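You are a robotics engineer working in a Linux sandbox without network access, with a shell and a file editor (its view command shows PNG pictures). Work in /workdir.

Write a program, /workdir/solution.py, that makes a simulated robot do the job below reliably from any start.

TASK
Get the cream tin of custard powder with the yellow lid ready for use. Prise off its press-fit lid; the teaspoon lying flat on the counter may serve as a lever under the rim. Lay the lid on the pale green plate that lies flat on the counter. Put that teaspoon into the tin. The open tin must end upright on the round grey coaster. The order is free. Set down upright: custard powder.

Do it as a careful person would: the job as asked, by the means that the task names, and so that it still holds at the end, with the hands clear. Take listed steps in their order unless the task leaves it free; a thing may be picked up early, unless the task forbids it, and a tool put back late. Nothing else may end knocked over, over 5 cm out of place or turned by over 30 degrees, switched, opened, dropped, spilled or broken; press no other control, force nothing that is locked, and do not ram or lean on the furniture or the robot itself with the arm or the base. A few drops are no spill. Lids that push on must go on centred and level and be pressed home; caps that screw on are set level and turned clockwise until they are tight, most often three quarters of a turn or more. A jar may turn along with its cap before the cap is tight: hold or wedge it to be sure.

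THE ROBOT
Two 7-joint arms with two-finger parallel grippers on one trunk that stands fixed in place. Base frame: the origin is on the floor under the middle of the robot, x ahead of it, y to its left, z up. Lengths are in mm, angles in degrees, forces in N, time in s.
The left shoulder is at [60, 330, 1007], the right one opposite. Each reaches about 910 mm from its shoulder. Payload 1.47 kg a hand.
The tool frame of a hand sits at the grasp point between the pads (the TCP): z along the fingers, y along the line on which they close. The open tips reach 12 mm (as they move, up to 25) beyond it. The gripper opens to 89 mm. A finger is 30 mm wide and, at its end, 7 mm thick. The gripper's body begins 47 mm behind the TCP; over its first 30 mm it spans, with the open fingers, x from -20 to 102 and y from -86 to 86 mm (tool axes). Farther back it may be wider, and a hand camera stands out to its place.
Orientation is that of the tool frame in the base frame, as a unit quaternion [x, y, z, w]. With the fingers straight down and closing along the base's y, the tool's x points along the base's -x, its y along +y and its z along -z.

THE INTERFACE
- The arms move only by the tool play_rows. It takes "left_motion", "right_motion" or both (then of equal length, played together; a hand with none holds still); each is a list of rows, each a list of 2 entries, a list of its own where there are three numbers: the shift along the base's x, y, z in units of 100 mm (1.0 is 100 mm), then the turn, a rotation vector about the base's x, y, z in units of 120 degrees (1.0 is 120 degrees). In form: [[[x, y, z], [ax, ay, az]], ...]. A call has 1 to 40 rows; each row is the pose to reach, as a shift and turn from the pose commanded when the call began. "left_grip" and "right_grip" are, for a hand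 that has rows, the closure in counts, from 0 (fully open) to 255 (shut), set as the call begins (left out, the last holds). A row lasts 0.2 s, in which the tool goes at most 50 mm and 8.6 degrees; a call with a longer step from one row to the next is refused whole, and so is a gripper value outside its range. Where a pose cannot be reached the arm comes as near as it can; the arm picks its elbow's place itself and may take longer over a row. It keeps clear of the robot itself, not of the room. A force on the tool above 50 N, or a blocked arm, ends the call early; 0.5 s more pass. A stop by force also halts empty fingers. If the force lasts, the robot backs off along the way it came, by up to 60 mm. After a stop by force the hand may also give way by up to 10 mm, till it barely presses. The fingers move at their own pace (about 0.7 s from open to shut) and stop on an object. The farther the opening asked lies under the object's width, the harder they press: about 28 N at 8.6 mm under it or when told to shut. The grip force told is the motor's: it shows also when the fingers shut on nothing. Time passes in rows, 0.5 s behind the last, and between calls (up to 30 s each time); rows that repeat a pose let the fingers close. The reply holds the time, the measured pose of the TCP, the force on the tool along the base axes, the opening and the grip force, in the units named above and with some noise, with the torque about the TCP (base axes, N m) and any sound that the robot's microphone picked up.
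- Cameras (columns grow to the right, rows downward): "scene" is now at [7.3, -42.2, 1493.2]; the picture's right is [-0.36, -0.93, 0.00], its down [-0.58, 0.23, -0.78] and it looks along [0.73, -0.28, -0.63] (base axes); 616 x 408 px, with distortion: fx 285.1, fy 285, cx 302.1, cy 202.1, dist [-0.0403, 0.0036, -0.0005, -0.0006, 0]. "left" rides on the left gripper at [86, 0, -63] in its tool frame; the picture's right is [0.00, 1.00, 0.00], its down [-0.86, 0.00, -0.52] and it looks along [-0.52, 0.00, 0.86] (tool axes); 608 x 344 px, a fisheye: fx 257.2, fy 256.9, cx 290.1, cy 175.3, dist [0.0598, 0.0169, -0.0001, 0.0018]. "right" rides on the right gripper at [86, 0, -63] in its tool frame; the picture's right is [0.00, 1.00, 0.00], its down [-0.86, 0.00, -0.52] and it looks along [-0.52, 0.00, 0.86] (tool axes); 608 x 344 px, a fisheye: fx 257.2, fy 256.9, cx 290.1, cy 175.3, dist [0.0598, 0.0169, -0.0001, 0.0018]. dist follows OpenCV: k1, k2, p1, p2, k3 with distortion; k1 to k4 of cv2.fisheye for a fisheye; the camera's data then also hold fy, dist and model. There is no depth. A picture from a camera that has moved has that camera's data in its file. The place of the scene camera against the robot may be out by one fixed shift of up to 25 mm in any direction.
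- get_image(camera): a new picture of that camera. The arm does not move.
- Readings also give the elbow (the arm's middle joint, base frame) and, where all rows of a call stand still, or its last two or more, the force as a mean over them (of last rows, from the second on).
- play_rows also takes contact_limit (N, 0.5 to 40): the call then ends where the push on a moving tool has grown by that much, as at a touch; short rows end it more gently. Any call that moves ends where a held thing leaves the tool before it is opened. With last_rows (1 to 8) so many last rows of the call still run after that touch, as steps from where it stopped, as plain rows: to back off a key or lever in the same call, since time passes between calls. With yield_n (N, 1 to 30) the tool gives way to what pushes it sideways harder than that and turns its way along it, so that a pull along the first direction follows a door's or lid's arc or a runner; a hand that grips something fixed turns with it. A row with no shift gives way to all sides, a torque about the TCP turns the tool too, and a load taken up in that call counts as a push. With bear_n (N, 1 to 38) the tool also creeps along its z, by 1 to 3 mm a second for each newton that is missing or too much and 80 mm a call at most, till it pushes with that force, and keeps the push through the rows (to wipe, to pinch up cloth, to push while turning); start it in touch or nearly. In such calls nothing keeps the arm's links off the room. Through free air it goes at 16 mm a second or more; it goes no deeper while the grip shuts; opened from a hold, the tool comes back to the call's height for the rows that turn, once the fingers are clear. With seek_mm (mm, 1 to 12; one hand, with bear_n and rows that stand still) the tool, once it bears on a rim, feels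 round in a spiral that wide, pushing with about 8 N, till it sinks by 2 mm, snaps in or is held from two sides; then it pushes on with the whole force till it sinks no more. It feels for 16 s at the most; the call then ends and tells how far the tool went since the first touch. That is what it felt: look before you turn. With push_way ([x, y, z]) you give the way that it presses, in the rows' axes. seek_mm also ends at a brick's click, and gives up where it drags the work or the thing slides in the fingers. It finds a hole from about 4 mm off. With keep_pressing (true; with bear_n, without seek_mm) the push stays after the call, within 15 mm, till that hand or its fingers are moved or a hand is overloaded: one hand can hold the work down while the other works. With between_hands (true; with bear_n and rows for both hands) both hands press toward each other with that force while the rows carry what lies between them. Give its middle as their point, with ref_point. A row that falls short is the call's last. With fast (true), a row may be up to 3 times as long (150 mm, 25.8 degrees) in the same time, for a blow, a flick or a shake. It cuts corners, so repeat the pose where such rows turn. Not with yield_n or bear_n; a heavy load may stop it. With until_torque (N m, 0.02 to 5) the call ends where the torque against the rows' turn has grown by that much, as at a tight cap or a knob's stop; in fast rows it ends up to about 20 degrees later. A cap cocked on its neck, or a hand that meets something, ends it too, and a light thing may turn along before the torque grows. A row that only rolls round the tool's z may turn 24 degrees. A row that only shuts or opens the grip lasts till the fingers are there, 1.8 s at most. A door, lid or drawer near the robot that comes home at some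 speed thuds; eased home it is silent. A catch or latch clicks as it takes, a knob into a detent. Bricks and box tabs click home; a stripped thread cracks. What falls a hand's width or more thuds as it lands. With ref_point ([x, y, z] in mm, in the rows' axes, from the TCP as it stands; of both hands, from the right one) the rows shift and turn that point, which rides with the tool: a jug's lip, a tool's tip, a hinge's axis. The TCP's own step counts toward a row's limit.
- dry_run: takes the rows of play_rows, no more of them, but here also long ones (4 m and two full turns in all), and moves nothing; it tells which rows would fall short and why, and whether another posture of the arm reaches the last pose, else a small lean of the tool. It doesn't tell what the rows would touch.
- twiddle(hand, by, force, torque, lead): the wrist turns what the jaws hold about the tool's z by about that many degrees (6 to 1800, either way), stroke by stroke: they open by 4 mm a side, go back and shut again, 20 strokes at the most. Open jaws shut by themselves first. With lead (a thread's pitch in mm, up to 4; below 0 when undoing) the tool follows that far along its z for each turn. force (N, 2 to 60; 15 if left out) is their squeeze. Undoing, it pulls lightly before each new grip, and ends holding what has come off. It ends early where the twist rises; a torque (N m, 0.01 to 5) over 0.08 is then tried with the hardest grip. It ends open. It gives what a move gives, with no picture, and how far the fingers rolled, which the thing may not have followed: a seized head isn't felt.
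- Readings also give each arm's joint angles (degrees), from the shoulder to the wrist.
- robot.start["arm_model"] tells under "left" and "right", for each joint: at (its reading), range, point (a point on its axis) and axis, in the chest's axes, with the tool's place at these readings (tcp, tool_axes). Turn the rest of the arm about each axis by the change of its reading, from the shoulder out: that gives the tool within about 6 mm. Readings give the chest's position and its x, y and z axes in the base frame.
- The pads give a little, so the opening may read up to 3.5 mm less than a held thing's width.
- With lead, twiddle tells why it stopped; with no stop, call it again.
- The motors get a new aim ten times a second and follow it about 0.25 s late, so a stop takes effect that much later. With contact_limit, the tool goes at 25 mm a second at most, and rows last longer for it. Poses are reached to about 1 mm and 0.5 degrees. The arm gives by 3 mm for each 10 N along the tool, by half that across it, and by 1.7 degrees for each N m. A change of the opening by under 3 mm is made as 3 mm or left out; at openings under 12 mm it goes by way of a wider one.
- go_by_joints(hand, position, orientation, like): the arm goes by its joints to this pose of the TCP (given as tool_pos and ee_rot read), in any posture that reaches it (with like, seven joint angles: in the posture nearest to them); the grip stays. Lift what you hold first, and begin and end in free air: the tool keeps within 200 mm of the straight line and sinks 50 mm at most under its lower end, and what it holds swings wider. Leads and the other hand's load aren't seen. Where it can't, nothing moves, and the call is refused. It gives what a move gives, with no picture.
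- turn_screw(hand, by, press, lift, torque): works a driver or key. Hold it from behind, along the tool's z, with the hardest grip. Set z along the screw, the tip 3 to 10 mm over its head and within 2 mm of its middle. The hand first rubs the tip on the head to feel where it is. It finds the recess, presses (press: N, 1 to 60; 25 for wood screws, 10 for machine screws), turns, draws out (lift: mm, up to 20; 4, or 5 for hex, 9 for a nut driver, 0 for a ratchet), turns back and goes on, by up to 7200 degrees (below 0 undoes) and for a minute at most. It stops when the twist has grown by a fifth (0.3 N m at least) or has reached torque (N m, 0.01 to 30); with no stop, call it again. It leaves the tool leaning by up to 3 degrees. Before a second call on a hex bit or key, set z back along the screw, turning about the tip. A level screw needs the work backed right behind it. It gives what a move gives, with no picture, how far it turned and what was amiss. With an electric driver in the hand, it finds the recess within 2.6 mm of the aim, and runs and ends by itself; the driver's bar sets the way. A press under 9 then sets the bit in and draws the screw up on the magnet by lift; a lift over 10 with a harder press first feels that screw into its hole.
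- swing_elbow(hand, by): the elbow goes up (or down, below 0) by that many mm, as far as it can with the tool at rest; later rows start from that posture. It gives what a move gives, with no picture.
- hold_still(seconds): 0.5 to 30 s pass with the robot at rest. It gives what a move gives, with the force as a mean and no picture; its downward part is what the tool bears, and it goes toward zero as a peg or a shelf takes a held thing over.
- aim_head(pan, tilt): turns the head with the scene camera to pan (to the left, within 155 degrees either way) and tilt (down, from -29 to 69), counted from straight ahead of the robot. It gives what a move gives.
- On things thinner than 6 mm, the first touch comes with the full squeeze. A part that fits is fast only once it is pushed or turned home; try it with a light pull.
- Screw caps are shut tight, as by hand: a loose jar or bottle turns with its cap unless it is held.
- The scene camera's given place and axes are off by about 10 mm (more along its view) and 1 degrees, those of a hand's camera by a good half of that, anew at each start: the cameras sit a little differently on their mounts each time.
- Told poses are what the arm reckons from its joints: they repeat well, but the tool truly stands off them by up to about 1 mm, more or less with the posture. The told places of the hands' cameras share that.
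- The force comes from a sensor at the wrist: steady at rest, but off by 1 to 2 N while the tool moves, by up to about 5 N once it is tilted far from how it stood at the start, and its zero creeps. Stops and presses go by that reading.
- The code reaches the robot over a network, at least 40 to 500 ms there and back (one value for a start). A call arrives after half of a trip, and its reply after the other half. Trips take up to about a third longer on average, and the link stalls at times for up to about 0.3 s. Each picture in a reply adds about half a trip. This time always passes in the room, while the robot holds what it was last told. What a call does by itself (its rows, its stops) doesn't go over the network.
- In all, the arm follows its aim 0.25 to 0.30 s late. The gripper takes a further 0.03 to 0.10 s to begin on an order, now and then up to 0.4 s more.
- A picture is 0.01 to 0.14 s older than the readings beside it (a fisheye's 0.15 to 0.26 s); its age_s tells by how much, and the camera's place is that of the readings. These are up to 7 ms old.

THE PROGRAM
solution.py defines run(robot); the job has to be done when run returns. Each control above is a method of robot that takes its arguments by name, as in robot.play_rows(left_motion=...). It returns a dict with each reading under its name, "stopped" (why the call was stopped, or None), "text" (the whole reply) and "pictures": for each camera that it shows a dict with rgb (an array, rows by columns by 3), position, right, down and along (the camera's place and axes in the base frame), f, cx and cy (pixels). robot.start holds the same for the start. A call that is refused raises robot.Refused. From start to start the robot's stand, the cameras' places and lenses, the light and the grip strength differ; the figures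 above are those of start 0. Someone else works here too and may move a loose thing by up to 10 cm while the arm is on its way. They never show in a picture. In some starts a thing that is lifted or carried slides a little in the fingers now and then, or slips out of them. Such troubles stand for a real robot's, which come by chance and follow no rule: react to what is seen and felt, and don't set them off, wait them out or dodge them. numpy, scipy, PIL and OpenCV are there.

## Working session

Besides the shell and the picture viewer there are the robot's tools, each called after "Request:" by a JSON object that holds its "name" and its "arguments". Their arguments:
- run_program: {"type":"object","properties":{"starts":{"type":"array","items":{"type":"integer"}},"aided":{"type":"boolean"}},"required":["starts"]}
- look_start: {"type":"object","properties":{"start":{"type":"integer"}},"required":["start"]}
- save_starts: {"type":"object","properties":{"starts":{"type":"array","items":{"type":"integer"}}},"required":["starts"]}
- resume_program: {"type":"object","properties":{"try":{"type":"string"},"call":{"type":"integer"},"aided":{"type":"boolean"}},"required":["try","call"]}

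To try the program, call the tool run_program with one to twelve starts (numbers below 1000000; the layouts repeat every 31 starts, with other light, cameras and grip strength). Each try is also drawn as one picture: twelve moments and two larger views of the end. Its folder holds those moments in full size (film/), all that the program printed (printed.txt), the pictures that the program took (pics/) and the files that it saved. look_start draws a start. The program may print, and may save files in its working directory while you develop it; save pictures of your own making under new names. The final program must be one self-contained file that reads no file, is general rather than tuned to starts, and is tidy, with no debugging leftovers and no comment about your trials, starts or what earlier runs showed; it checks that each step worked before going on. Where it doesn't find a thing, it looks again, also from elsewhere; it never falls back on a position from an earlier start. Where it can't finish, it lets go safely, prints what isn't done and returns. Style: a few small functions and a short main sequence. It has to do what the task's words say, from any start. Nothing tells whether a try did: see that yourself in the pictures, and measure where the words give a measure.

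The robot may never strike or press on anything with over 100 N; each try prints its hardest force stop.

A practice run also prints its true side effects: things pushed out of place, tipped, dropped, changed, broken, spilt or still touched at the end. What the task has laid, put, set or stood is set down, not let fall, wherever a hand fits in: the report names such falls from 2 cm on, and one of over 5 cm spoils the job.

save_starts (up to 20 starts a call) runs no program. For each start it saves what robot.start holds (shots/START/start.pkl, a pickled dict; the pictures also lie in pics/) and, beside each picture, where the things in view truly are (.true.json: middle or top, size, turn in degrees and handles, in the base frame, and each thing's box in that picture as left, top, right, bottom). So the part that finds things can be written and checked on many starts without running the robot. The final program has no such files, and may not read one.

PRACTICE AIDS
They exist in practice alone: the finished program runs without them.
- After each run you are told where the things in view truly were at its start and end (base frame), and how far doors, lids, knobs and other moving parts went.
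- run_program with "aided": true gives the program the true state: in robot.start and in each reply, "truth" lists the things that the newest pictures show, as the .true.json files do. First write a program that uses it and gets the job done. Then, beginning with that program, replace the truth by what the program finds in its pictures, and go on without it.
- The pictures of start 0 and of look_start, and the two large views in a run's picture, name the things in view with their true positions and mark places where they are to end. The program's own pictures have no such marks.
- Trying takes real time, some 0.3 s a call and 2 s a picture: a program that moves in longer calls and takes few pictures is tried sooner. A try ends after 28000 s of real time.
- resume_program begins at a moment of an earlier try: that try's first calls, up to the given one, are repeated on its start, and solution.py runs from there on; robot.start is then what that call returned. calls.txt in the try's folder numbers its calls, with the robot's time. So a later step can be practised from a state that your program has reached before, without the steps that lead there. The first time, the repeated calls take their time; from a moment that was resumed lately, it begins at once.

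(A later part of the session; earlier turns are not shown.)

View /workdir/v/a.png

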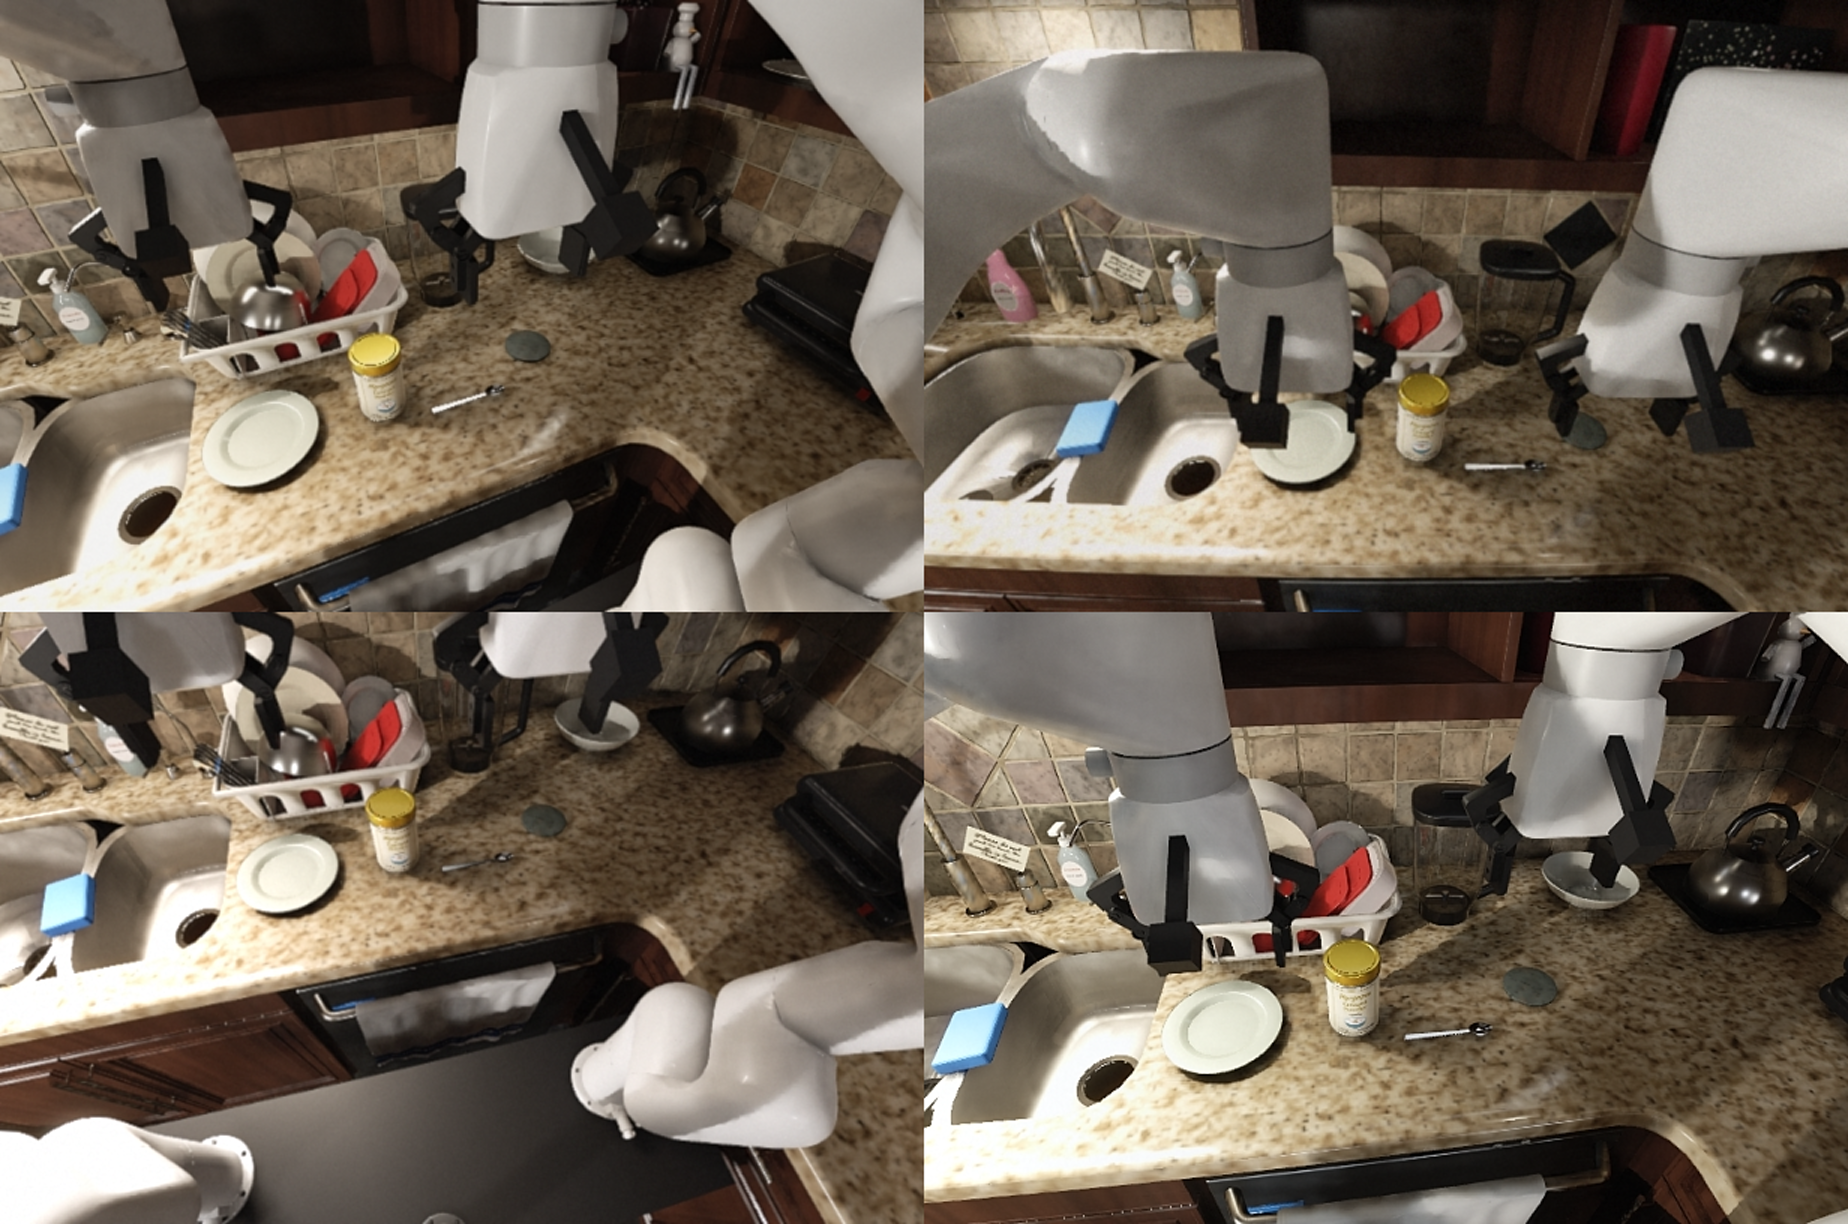

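View /workdir/v/b.png

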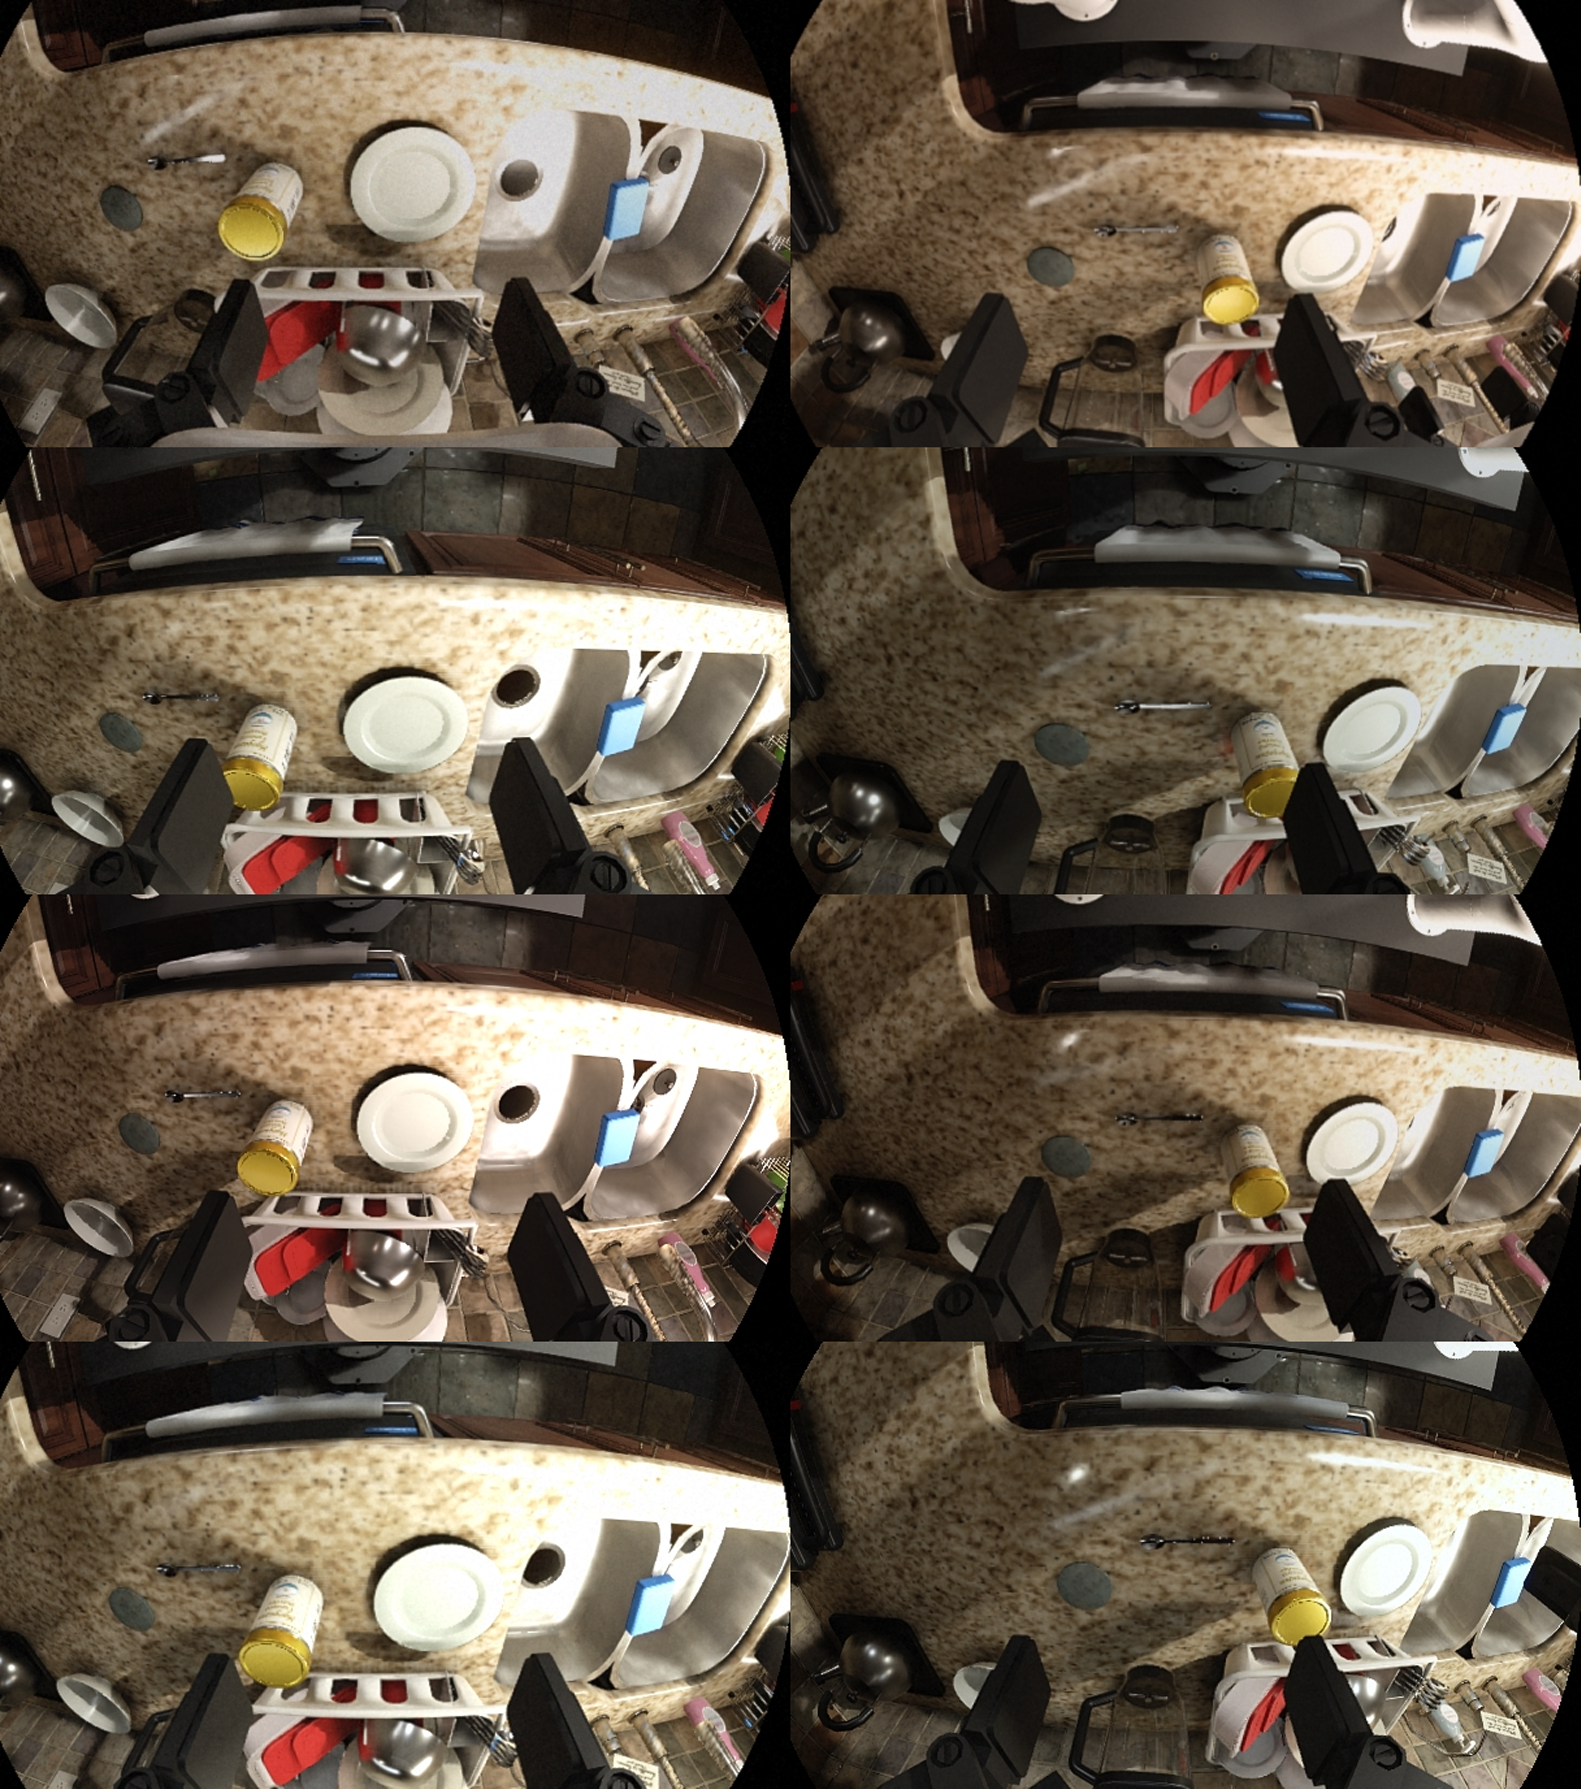

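```bash
cd /workdir; mkdir -p dev; cat > dev/lib.py <<'EOF'
import pickle
import numpy as np, cv2
from scipy.spatial.transform import Rotation as Rot

class Rig:
    def __init__(s, robot):
        s.robot = robot; s.now = robot.start; s.n = 0
    def pose(s, h):
        return np.array(s.now[h+'_tool_pos'], float), Rot.from_quat(s.now[h+'_ee_rot'])
    def truth(s, name):
        for t in s.now.get('truth') or []:
            if t['name'] == name: return t
    def log(s, tag, hands=('left','right')):
        n = s.now
        for h in hands:
            print(tag, h[0], 't', n['t'], n[h+'_tool_pos'], 'F', n[h+'_wrist_force'], 'T', n[h+'_wrist_torque'], 'op', n[h+'_opening'], 'gf', n[h+'_grip_force'], 'q', n[h+'_joint angles'], 'stop', n['stopped'])
    def move(s, h, pos=None, rot=None, grip=None, step=40., turn=7., hold=0, **kw):
        p0, r0 = s.pose(h)
        d = np.zeros(3) if pos is None else np.array(pos, float) - p0
        w = np.zeros(3) if rot is None else np.degrees((rot * r0.inv()).as_rotvec())
        return s.shift(h, d, w, grip, step, turn, hold, **kw)
    def shift(s, h, d=(0,0,0), w=(0,0,0), grip=None, step=40., turn=7., hold=0, **kw):
        d = np.array(d, float); w = np.array(w, float)
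        n = int(min(40-hold, max(1, np.ceil(np.linalg.norm(d)/step), np.ceil(np.linalg.norm(w)/turn))))
        rows = [[list(d*k/n/100), list(w*k/n/120)] for k in list(range(1, n+1)) + [n]*hold]
        a = {h+'_motion': rows}
        if grip is not None: a[h+'_grip'] = int(grip)
        s.now = s.robot.play_rows(**a, **kw)
        return s.now
    def joints(s, h, pos, rot, **kw):
        s.now = s.robot.go_by_joints(hand=h, position=[float(v) for v in pos], orientation=[float(v) for v in rot.as_quat()], **kw)
        return s.now
    def pic(s, cam, tag=None):
        s.now = s.robot.get_image(camera=cam)
        p = s.now['pictures'][cam]
        if tag:
            pickle.dump(s.now, open(f'p_{tag}.pkl', 'wb'))
            cv2.imwrite(f'p_{tag}.png', p['rgb'][..., ::-1])
        return p

def frame(z, x):
    z = np.array(z, float); z /= np.linalg.norm(z)
    x = np.array(x, float); x -= z*(x@z); x /= np.linalg.norm(x)
    return Rot.from_matrix(np.c_[x, np.cross(z, x), z])
DOWN = frame([0,0,-1], [-1,0,0])
def hdir(a): return np.array([np.cos(np.radians(a)), np.sin(np.radians(a)), 0.])
EOF
cat > dev/e1.py <<'EOF'
def run(robot):
    g = Rig(robot)
    print([k for k in robot.start])
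    tin = np.array(g.truth('custard powder tin')['centre']); sp = np.array(g.truth('teaspoon')['centre'])
    g.move('left', [400, 200, 1230], DOWN)
    print(g.now['text']); print([k for k in g.now], list(g.now.get('pictures', {})))
    g.move('right', [sp[0]-20, sp[1], 1100], DOWN, hold=2); g.log('a'); g.pic('right', 'sp1')
    g.move('right', [sp[0]+20, sp[1], 990], DOWN, hold=2); g.log('a'); g.pic('right', 'sp2')
    g.move('right', [sp[0]+40, sp[1]-20, 950], DOWN, hold=2); g.log('a'); g.pic('right', 'sp3')
    g.move('right', [sp[0]-20, sp[1]-50, 1150], DOWN, hold=2); g.log('a')
    for a in (30, 60, 90):
        R = frame(hdir(a), [0,0,1])
        p0, r0 = g.pose('right')
        d = tin - 100*hdir(a) - p0; w = np.degrees((R*r0.inv()).as_rotvec())
        print(a, robot.dry_run(right_motion=[[list(d/100), list(w/120)]])['text'])
    g.move('left', [tin[0], tin[1], 1150], DOWN, hold=2); g.log('b'); g.pic('left', 'lid1')
    g.move('left', [tin[0], tin[1], 1080], DOWN, hold=2); g.log('b'); g.pic('left', 'lid2'); g.pic('scene', 'sc1')
    g.move('left', [tin[0], tin[1]+100, 1200], DOWN, hold=2)
    R = frame(hdir(60), [0,0,1])
    g.joints('right', tin - 150*hdir(60) + [0,0,130], R); g.log('c'); g.pic('scene', 'sc2')
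    g.move('right', tin - 120*hdir(60) + [0,0,10], R, hold=2); g.log('c'); g.pic('right', 'side1'); g.pic('scene', 'sc3')
    g.move('right', tin - 60*hdir(60) + [0,0,10], R, hold=2); g.log('c'); g.pic('right', 'side2')
EOF
cat dev/lib.py dev/e1.py > solution.py
```

```text
(no output)
```

Request:
{"name": "run_program", "arguments": {"starts": [0], "aided": true}}

```text
start 0: the program crashed; ended at 5 s after 3 calls; force stops 0; side effects: none; picture: runs/003_start0/film.png
truly, at the start (base frame, mm): custard powder tin middle [500.0, -100.0, 978.0], turned -90.0 degrees; lid middle [500.0, -100.0, 1035.0], turned -90.0 degrees; side plate middle [500.0, 100.0, 924.0], turned -90.0 degrees; slate coaster middle [530.0, -400.0, 918.0], turned -90.0 degrees; teaspoon middle [450.0, -240.0, 918.0], turned -90.0 degrees; dessert spoon middle [648.0, 166.0, 1008.0], turned 92.0 degrees; dessert spoon middle [663.0, 166.0, 1008.0], turned 93.0 degrees; dessert spoon middle [677.0, 166.0, 1008.0], turned 93.0 degrees; small steel bowl middle [722.0, 42.0, 1039.0], turned -67.0 degrees; dessert spoon middle [691.0, 166.0, 1008.0], turned 94.0 degrees; red beaker middle [686.0, 49.0, 968.0], turned -92.0 degrees; red box lid middle [705.0, -60.0, 991.0], turned -90.0 degrees; long red box lid middle [710.0, -84.0, 1005.0], turned -90.0 degrees
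truly, at the end (base frame, mm): custard powder tin middle [500.0, -100.0, 978.0], turned -90.0 degrees; lid middle [500.0, -100.0, 1035.0], turned -90.0 degrees; side plate middle [500.0, 100.0, 924.0], turned -90.0 degrees; slate coaster middle [530.0, -400.0, 918.0], turned -90.0 degrees; teaspoon middle [450.0, -240.0, 918.0], turned -90.0 degrees; frosted food box middle [710.0, -128.0, 1005.0], turned -90.0 degrees; dessert spoon middle [648.0, 166.0, 1008.0], turned 92.0 degrees; dessert spoon middle [663.0, 166.0, 1008.0], turned 93.0 degrees; long red box lid middle [710.0, -84.0, 1005.0], turned -90.0 degrees; blender lid middle [760.0, -305.0, 1159.0], turned -98.0 degrees; dessert spoon middle [677.0, 166.0, 1008.0], turned 93.0 degrees; red box lid middle [705.0, -60.0, 991.0], turned -90.0 degrees; blender jug middle [756.0, -332.0, 1030.0], turned -98.0 degrees; dessert spoon middle [691.0, 166.0, 1008.0], turned 94.0 degrees; blender beater middle [760.0, -305.0, 951.0], turned to 0.0 degrees (shut 0.0, open 360.0); small steel bowl middle [722.0, 42.0, 1039.0], turned -67.0 degrees
truly, parts that move: blender beater turns from 0 (shut) to 360 (open) degrees: 0 at the start, 0 to 0 on the way, 0 at the end
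w', 'right_tool_pos', 'right_ee_rot', 'right_wrist_force', 'right_wrist_torque', 'right_opening', 'right_grip_force', 'right_joint angles', 'right_elbow', 'chest position', 'chest axes', 'head pan, tilt', 'truth', 'pictures', 'arm_model']
t: 1.6
left_tool_pos: [399.6, 200.1, 1229.1]
left_ee_rot: [0.001, 1.0, -0.001, 0.0]
left_wrist_force: [-0.2, -0.4, 0.1]
left_wrist_torque: [0.06, -0.03, 0.0]
left_opening: 88.7
left_grip_force: 0.1
left_joint angles: [25.2, -13.8, -3.4, 87.2, -0.7, 106.5, -158.4]
left_elbow: [44.0, 341.2, 1304.1]
right_tool_pos: [251.5, -198.7, 1316.0]
right_ee_rot: [0.001, 1.0, 0.0, 0.0]
right_wrist_force: [0.6, -0.2, 0.1]
right_wrist_torque: [0.02, 0.08, 0.0]
right_opening: 88.7
right_grip_force: 0.1
right_joint angles: [57.2, -25.0, -11.2, 77.2, -5.9, 127.2, -136.5]
right_elbow: [27.0, -401.0, 1293.9]
left joints allow a turn about the tool's z of: [20.0, -340.0]
chest position: [0.0, -0.2, 1007.2]
chest axes: [[1.0, 0.0, -0.0001], [0.0, 1.0, 0.0001], [0.0001, -0.0001, 1.0]]
head pan, tilt: [-21.1, 38.7]
['stopped', 'text', 't', 'left_tool_pos', 'left_ee_rot', 'left_wrist_force', 'left_wrist_torque', 'left_opening', 'left_grip_force', 'left_joint angles', 'left_elbow', 'right_tool_pos', 'right_ee_rot', 'right_wrist_force', 'right_wrist_torque', 'right_opening', 'right_grip_force', 'right_joint angles', 'right_elbow', "left joints allow a turn about the tool's z of", 'chest position', 'chest axes', 'head pan, tilt', 'truth', 'pictures'] []
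a l t 4.3 [399.7, 199.9, 1229.4] F [-0.2, -0.1, 0.1] T [0.02, -0.02, 0.0] op 88.7 gf 0.0 q [25.3, -13.7, -3.3, 87.1, -0.8, 106.6, -158.2] stop None
a r t 4.3 [429.9, -240.4, 1100.3] F [0.2, -0.2, -0.1] T [0.03, 0.03, -0.01] op 88.7 gf 0.1 q [54.5, -22.9, -32.2, 113.6, -12.0, 86.2, -154.8] stop None
Traceback (most recent call last):
  File "solution.py", line 54, in run
    g.move('right', [sp[0]+20, sp[1], 990], DOWN, hold=2); g.log('a'); g.pic('right', 'sp2')
    ~~~~~~^^^^^^^^^^^^^^^^^^^^^^^^^^^^^^^^^^^^^^^^^^^^^^^
  File "solution.py", line 18, in move
    p0, r0 = s.pose(h)
             ~~~~~~^^^
  File "solution.py", line 9, in pose
    return np.array(s.now[h+'_tool_pos'], float), Rot.from_quat(s.now[h+'_ee_rot'])
                    ~~~~~^^^^^^^^^^^^^^^
KeyError: 'right_tool_pos'
```

```bash
cd /workdir; python3 - <<'EOF'
s=open('dev/lib.py').read()
s=s.replace("s.now = s.robot.get_image(camera=cam)","s.now = {**s.now, **s.robot.get_image(camera=cam)}")
open('dev/lib.py','w').write(s)
s=open('dev/e1.py').read()
s=s.replace("    print([k for k in robot.start])\n","").replace("    print(g.now['text']); print([k for k in g.now], list(g.now.get('pictures', {})))\n","")
open('dev/e1.py','w').write(s)
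EOF
cat dev/lib.py dev/e1.py > solution.py; ls runs/003_start0; cat runs/003_start0/calls.txt
```

```text
calls.txt
film
film.png
p_sp1.pkl
p_sp1.png
pics
printed.txt
solution.py
1 1.6 s play_rows
2 4.3 s play_rows
3 4.6 s get_image
```

Request:
{"name": "run_program", "arguments": {"starts": [0], "aided": true}}

```text
start 0: the program ran to its end; ended at 27 s after 24 calls; force stops 0; side effects: none; picture: runs/004_start0/film.png
truly, at the start (base frame, mm): custard powder tin middle [500.0, -100.0, 978.0], turned -90.0 degrees; lid middle [500.0, -100.0, 1035.0], turned -90.0 degrees; side plate middle [500.0, 100.0, 924.0], turned -90.0 degrees; slate coaster middle [530.0, -400.0, 918.0], turned -90.0 degrees; teaspoon middle [450.0, -240.0, 918.0], turned -90.0 degrees; dessert spoon middle [648.0, 166.0, 1008.0], turned 92.0 degrees; dessert spoon middle [663.0, 166.0, 1008.0], turned 93.0 degrees; dessert spoon middle [677.0, 166.0, 1008.0], turned 93.0 degrees; small steel bowl middle [722.0, 42.0, 1039.0], turned -67.0 degrees; dessert spoon middle [691.0, 166.0, 1008.0], turned 94.0 degrees; red beaker middle [686.0, 49.0, 968.0], turned -92.0 degrees; red box lid middle [705.0, -60.0, 991.0], turned -90.0 degrees; long red box lid middle [710.0, -84.0, 1005.0], turned -90.0 degrees
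truly, at the end (base frame, mm): custard powder tin middle [500.0, -100.0, 978.0], turned -90.0 degrees; lid middle [500.0, -100.0, 1035.0], turned -90.0 degrees; side plate middle [500.0, 100.0, 924.0], turned -90.0 degrees; slate coaster middle [530.0, -400.0, 918.0], turned -90.0 degrees; teaspoon middle [450.0, -240.0, 918.0], turned -90.0 degrees; frosted food box middle [710.0, -128.0, 1005.0], turned -90.0 degrees; long red box lid middle [710.0, -84.0, 1005.0], turned -90.0 degrees; red box lid middle [705.0, -60.0, 991.0], turned -90.0 degrees; small steel bowl middle [722.0, 42.0, 1039.0], turned -67.0 degrees; dessert spoon middle [648.0, 166.0, 1008.0], turned 92.0 degrees; dessert spoon middle [663.0, 166.0, 1008.0], turned 93.0 degrees; red beaker middle [686.0, 49.0, 968.0], turned -92.0 degrees; dessert spoon middle [677.0, 166.0, 1008.0], turned 93.0 degrees; dessert spoon middle [691.0, 166.0, 1008.0], turned 94.0 degrees; white dish rack middle [750.0, 0.0, 978.0], turned -90.0 degrees; blender beater middle [760.0, -305.0, 951.0], turned to 0.0 degrees (shut 0.0, open 360.0)
truly, parts that move: blender beater turns from 0 (shut) to 360 (open) degrees: 0 at the start, 0 to 0 on the way, 0 at the end
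9, -32.2, 113.6, -12.0, 86.2, -154.8] stop None
a l t 6.5 [399.7, 199.9, 1229.4] F [0.0, -0.1, 0.2] T [0.03, 0.0, 0.01] op 88.7 gf 0.1 q [25.3, -13.7, -3.3, 87.1, -0.8, 106.6, -158.2] stop None
a r t 6.5 [470.3, -239.5, 989.6] F [-0.1, -0.1, 0.0] T [0.0, -0.02, -0.02] op 88.7 gf 0.0 q [54.2, -13.3, -38.6, 124.0, -9.0, 66.7, -160.0] stop None
a l t 8.5 [399.7, 199.8, 1229.4] F [-0.1, 0.0, 0.3] T [0.0, -0.02, 0.01] op 88.7 gf 0.0 q [25.3, -13.7, -3.3, 87.1, -0.8, 106.6, -158.2] stop None
a r t 8.5 [489.5, -260.8, 950.3] F [0.1, -0.2, 0.1] T [0.04, 0.02, -0.02] op 88.7 gf 0.0 q [53.1, -7.4, -42.5, 125.8, -5.8, 59.8, -166.2] stop None
a l t 11.1 [399.6, 199.7, 1229.4] F [-0.2, 0.2, 0.2] T [-0.03, -0.02, 0.0] op 88.7 gf 0.0 q [25.3, -13.7, -3.3, 87.1, -0.8, 106.6, -158.2] stop None
a r t 11.1 [430.4, -289.0, 1150.1] F [-0.1, -0.2, 0.0] T [0.03, 0.0, -0.02] op 88.7 gf 0.1 q [52.5, -23.4, -34.3, 104.8, -13.0, 94.8, -160.6] stop None
30 every row is in reach
60 every row is in reach
90 every row is in reach
b l t 14.4 [490.7, -71.9, 1157.6] F [-0.2, 0.2, 0.3] T [-0.05, -0.02, -0.01] op 88.7 gf 0.1 q [41.3, 41.6, 6.5, 23.9, -4.8, 114.6, -135.8] stop None
b r t 14.4 [430.3, -289.2, 1150.0] F [0.2, -0.3, 0.0] T [0.05, 0.02, -0.02] op 88.7 gf 0.1 q [52.4, -23.4, -34.3, 104.8, -13.0, 94.8, -160.6] stop None
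b l t 16.5 [500.0, -100.0, 1079.9] F [0.1, 0.2, 0.2] T [-0.02, 0.0, -0.01] op 88.7 gf 0.0 q [41.3, 33.0, 5.6, 52.8, -3.1, 94.3, -134.3] stop None
b r t 16.5 [430.4, -289.0, 1150.0] F [0.2, -0.1, 0.2] T [0.03, 0.03, -0.01] op 88.7 gf 0.0 q [52.5, -23.4, -34.3, 104.8, -13.0, 94.8, -160.6] stop None
c l t 21.7 [499.8, 0.1, 1199.8] F [0.1, 0.3, 0.2] T [-0.04, 0.01, 0.01] op 88.7 gf 0.0 q [34.8, 31.6, 5.2, 33.0, -3.0, 115.5, -142.1] stop None
c r t 21.7 [424.7, -230.2, 1108.1] F [-0.2, 0.4, 1.3] T [-0.19, 0.09, -0.04] op 88.7 gf 0.1 q [34.6, -53.0, -44.3, 159.4, 76.1, 44.9, -120.7] stop None
c l t 24.0 [499.6, 0.2, 1199.9] F [0.0, 0.1, 0.4] T [-0.01, 0.0, 0.01] op 88.7 gf 0.0 q [34.8, 31.6, 5.2, 33.0, -3.0, 115.5, -142.1] stop None
c r t 24.0 [440.3, -203.3, 988.0] F [-0.1, 0.1, 1.2] T [-0.17, 0.09, 0.01] op 88.7 gf 0.1 q [55.4, -36.1, -69.2, 160.2, 90.0, 51.4, -152.0] stop None
c l t 26.2 [499.7, 0.3, 1199.9] F [0.0, 0.0, 0.2] T [0.0, -0.01, -0.01] op 88.7 gf 0.1 q [34.8, 31.5, 5.2, 33.1, -3.0, 115.5, -142.1] stop None
c r t 26.2 [470.3, -152.4, 988.4] F [-0.4, -0.1, 1.1] T [-0.19, 0.08, -0.05] op 88.7 gf 0.0 q [71.5, -28.4, -72.9, 154.8, 104.7, 52.5, -158.2] stop None
```

```bash
cd /workdir; cat > dev/mont.py <<'EOF'
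import sys, cv2, numpy as np
def mont(files, out='v/a.png', cols=2, scale=1.3):
    ims=[cv2.imread(f) if isinstance(f,str) else f for f in files]
    h=max(i.shape[0] for i in ims); w=max(i.shape[1] for i in ims)
    ims=[cv2.copyMakeBorder(i,0,h-i.shape[0],0,w-i.shape[1],cv2.BORDER_CONSTANT) for i in ims]
    while len(ims)%cols: ims.append(np.zeros_like(ims[0]))
    m=np.vstack([np.hstack(ims[i:i+cols]) for i in range(0,len(ims),cols)])
    cv2.imwrite(out,cv2.resize(m,None,fx=scale,fy=scale,interpolation=cv2.INTER_CUBIC))
if __name__=='__main__':
    mont(sys.argv[3:],cols=int(sys.argv[1]),scale=float(sys.argv[2]))
EOF
cd runs/004_start0; python3 -c "
import sys; sys.path.insert(0,'/workdir/dev')
from mont import mont
mont(['p_%s.png'%n for n in 'sp1 sp2 sp3 lid1 lid2 side1 side2 sc3'.split()],'/workdir/v/a.png',2,1.15)"
```

```text
(no output)
```

View /workdir/v/a.png

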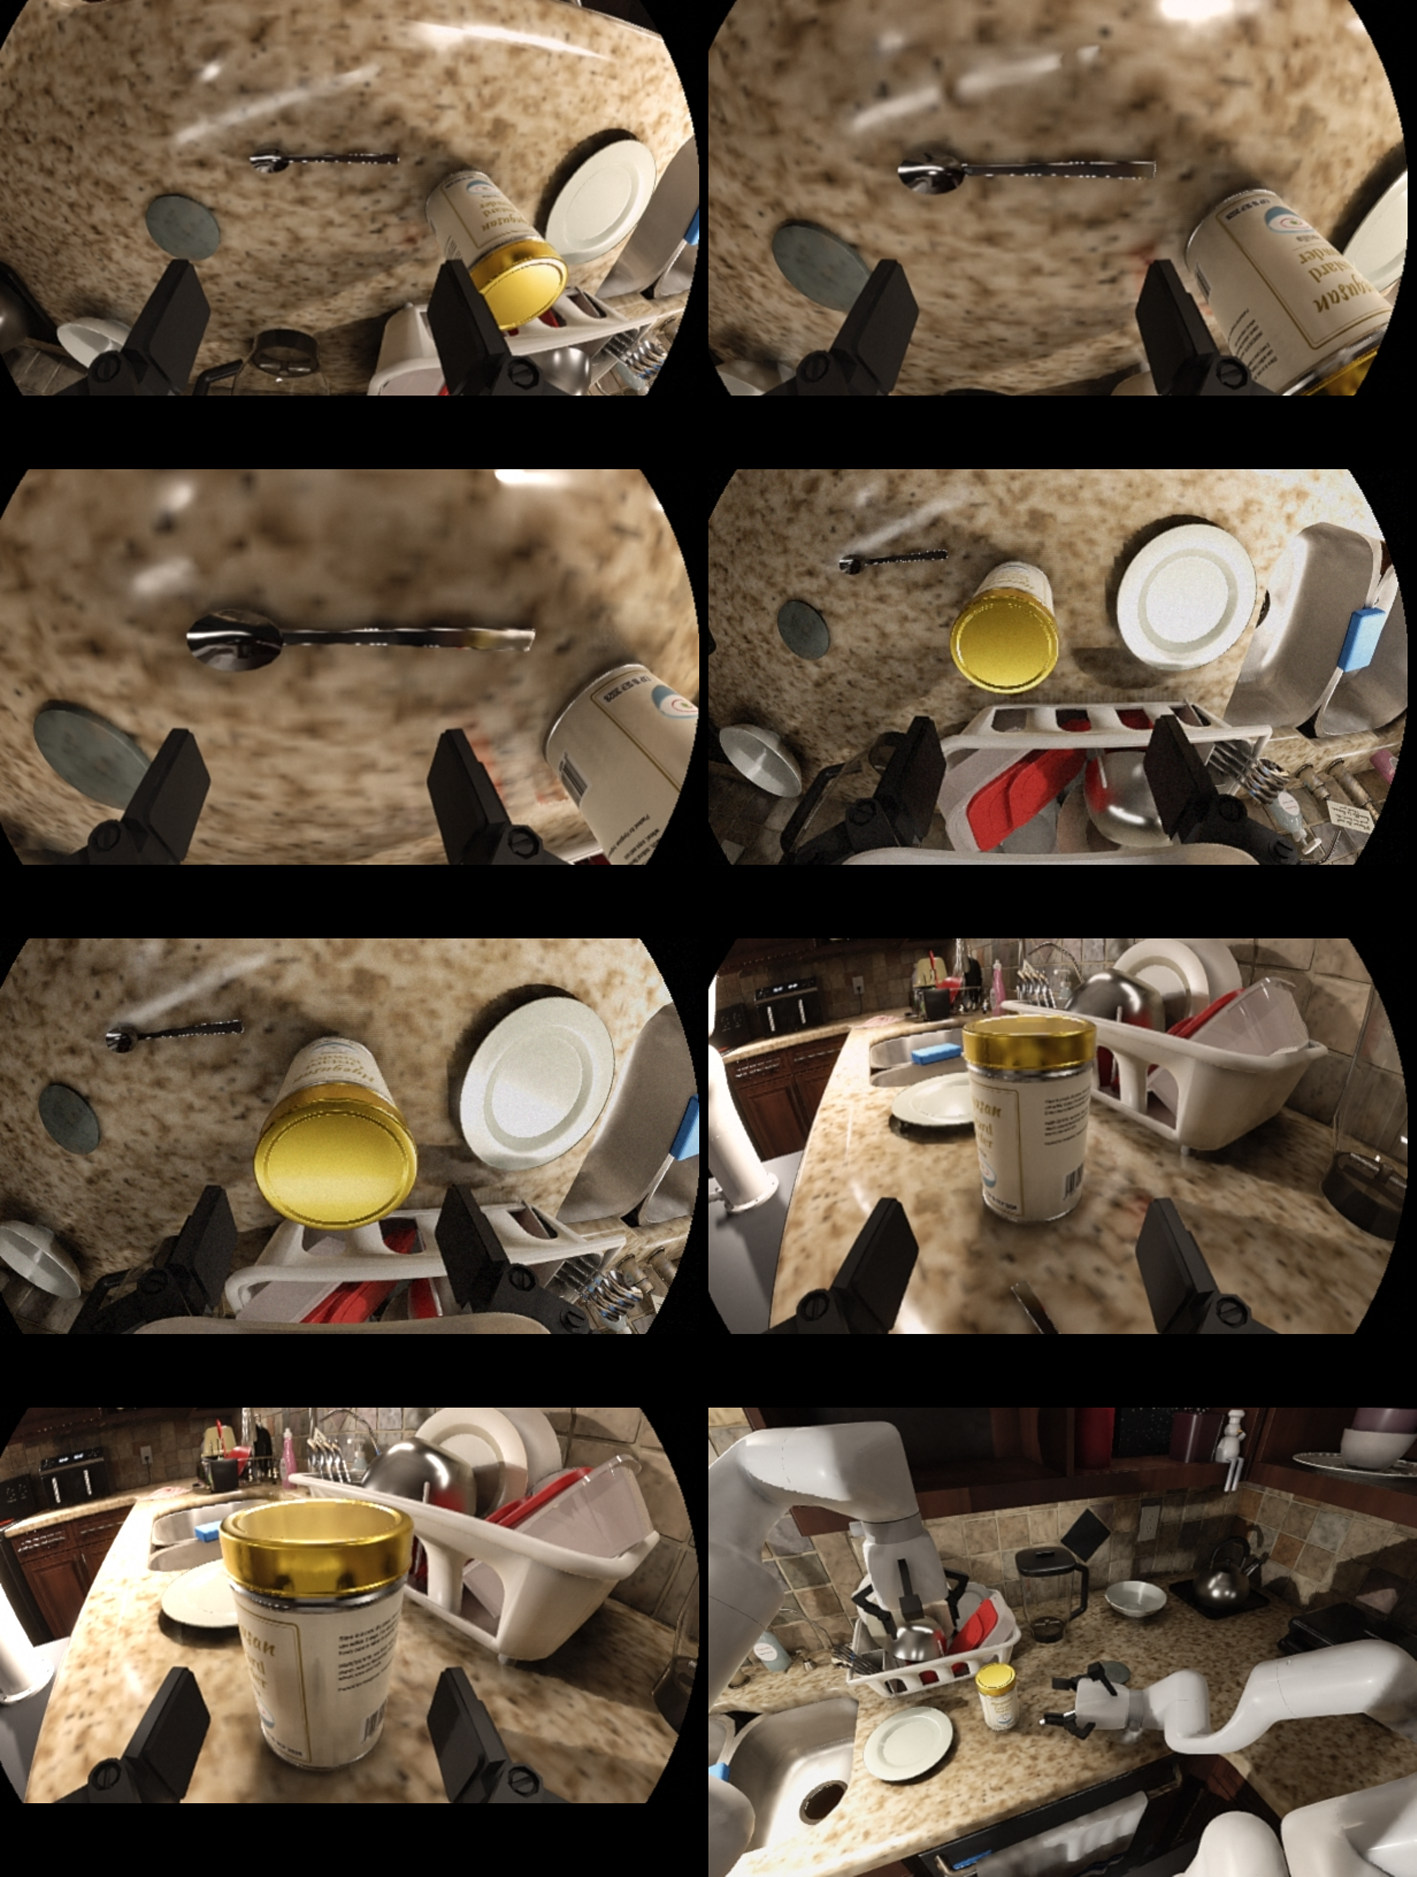

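```bash
cd /workdir; cat > dev/cam.py <<'EOF'
import numpy as np, cv2
def project(pic, pts):
    d = np.asarray(pts, float) - pic['position']
    x, y, z = d @ pic['right'], d @ pic['down'], d @ pic['along']
    k = pic['dist']
    if pic['model'] == 'fisheye':
        r = np.maximum(np.hypot(x, y), 1e-9); th = np.arctan2(r, z)
        s = th * (1 + k[0]*th**2 + k[1]*th**4 + k[2]*th**6 + k[3]*th**8) / r
        u, v = x*s, y*s
    else:
        z = np.maximum(z, 1e-3); a, b = x/z, y/z; r2 = a*a+b*b
        s = 1 + k[0]*r2 + k[1]*r2**2 + k[4]*r2**3
        u = a*s + 2*k[2]*a*b + k[3]*(r2+2*a*a); v = b*s + k[2]*(r2+2*b*b) + 2*k[3]*a*b
    return np.stack([pic['f']*u + pic['cx'], pic['fy']*v + pic['cy']], -1)
def ring(c, r, z, n=90):
    a = np.linspace(0, 2*np.pi, n, endpoint=False)
    return np.c_[c[0]+r*np.cos(a), c[1]+r*np.sin(a), np.full(n, z)]
EOF
python3 -c "
import sys,pickle; sys.path.insert(0,'dev')
from cam import *; from mont import mont
out=[]
for n,c,box in (('side2','right',(170,60,380,330)),('lid2','left',(190,80,400,270))):
    p=pickle.load(open(f'runs/004_start0/p_{n}.pkl','rb'))['pictures'][c]
    S=4
    im=cv2.resize(p['rgb'][...,::-1],None,fx=S,fy=S,interpolation=cv2.INTER_CUBIC)
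    for r,z,col in ((43,1044,(0,0,255)),(43,1026,(0,0,255)),(39,915,(255,0,0)),(39,1020,(255,0,0))):
        for u in project(p,ring([500,-100],r,z)): cv2.circle(im,tuple(((u+.5)*S).astype(int)),1,col,-1)
    out.append(im[box[1]*S:box[3]*S,box[0]*S:box[2]*S])
mont(out,'v/a.png',2,1)
"
```

```text
(no output)
```

View /workdir/v/a.png

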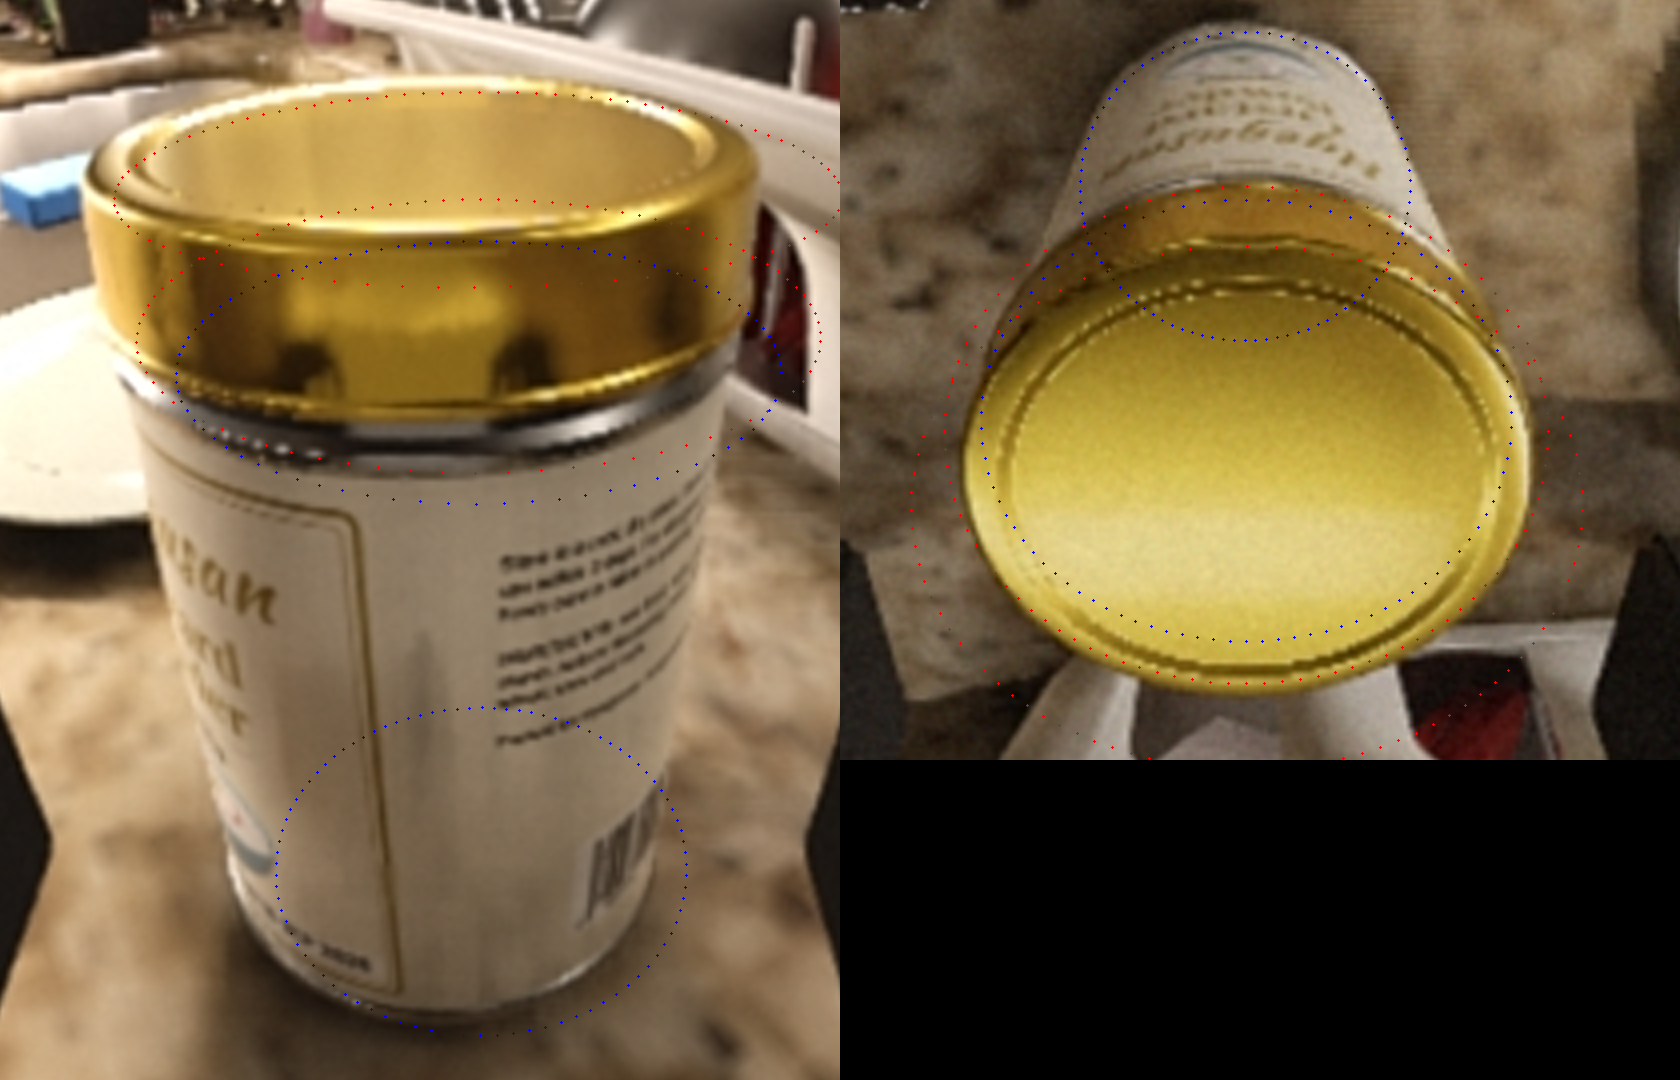

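```bash
cd /workdir; cat > dev/e2.py <<'EOF'
def run(robot):
    g = Rig(robot)
    tin = np.array(g.truth('custard powder tin')['centre']); sp = np.array(g.truth('teaspoon')['centre'])
    g.move('left', [400, 200, 1230], DOWN)
    g.move('right', [sp[0]-20, sp[1]-50, 1150], DOWN)
    R = frame(hdir(60), [0,0,1])
    g.joints('right', tin - 150*hdir(60) + [0,0,130], R)
    g.move('right', tin - 100*hdir(60) + [0,0,-5], R, hold=2)
    g.move('right', tin - 5*hdir(60) + [0,0,-5], R, hold=2, step=20); g.log('c', ['right'])
    g.shift('right', grip=255, hold=4); g.log('grip', ['right']); g.pic('right', 'held')
    RL = frame([0,0,-1], hdir(150))
    g.move('left', [tin[0], tin[1], 1100], RL, hold=2); g.log('b', ['left']); g.pic('scene', 'sc1');
    g.move('left', [tin[0], tin[1], 1041], RL, hold=2, step=10, contact_limit=5); g.log('b'); g.pic('scene', 'sc2'); g.pic('left', 'l2'); g.pic('right', 'r2')
    g.shift('left', grip=255, hold=4); g.log('grip'); g.pic('left', 'l3'); g.pic('right', 'r3')
    for i in range(12):
        g.shift('left', [0,0,2], hold=1); g.log('pull%d' % i)
        if i % 3 == 2:
            g.pic('right', 'r4_%d' % i); print(g.truth('lid'), g.truth('custard powder tin'))
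EOF
cat dev/lib.py dev/e2.py > solution.py
```

```text
(no output)
```

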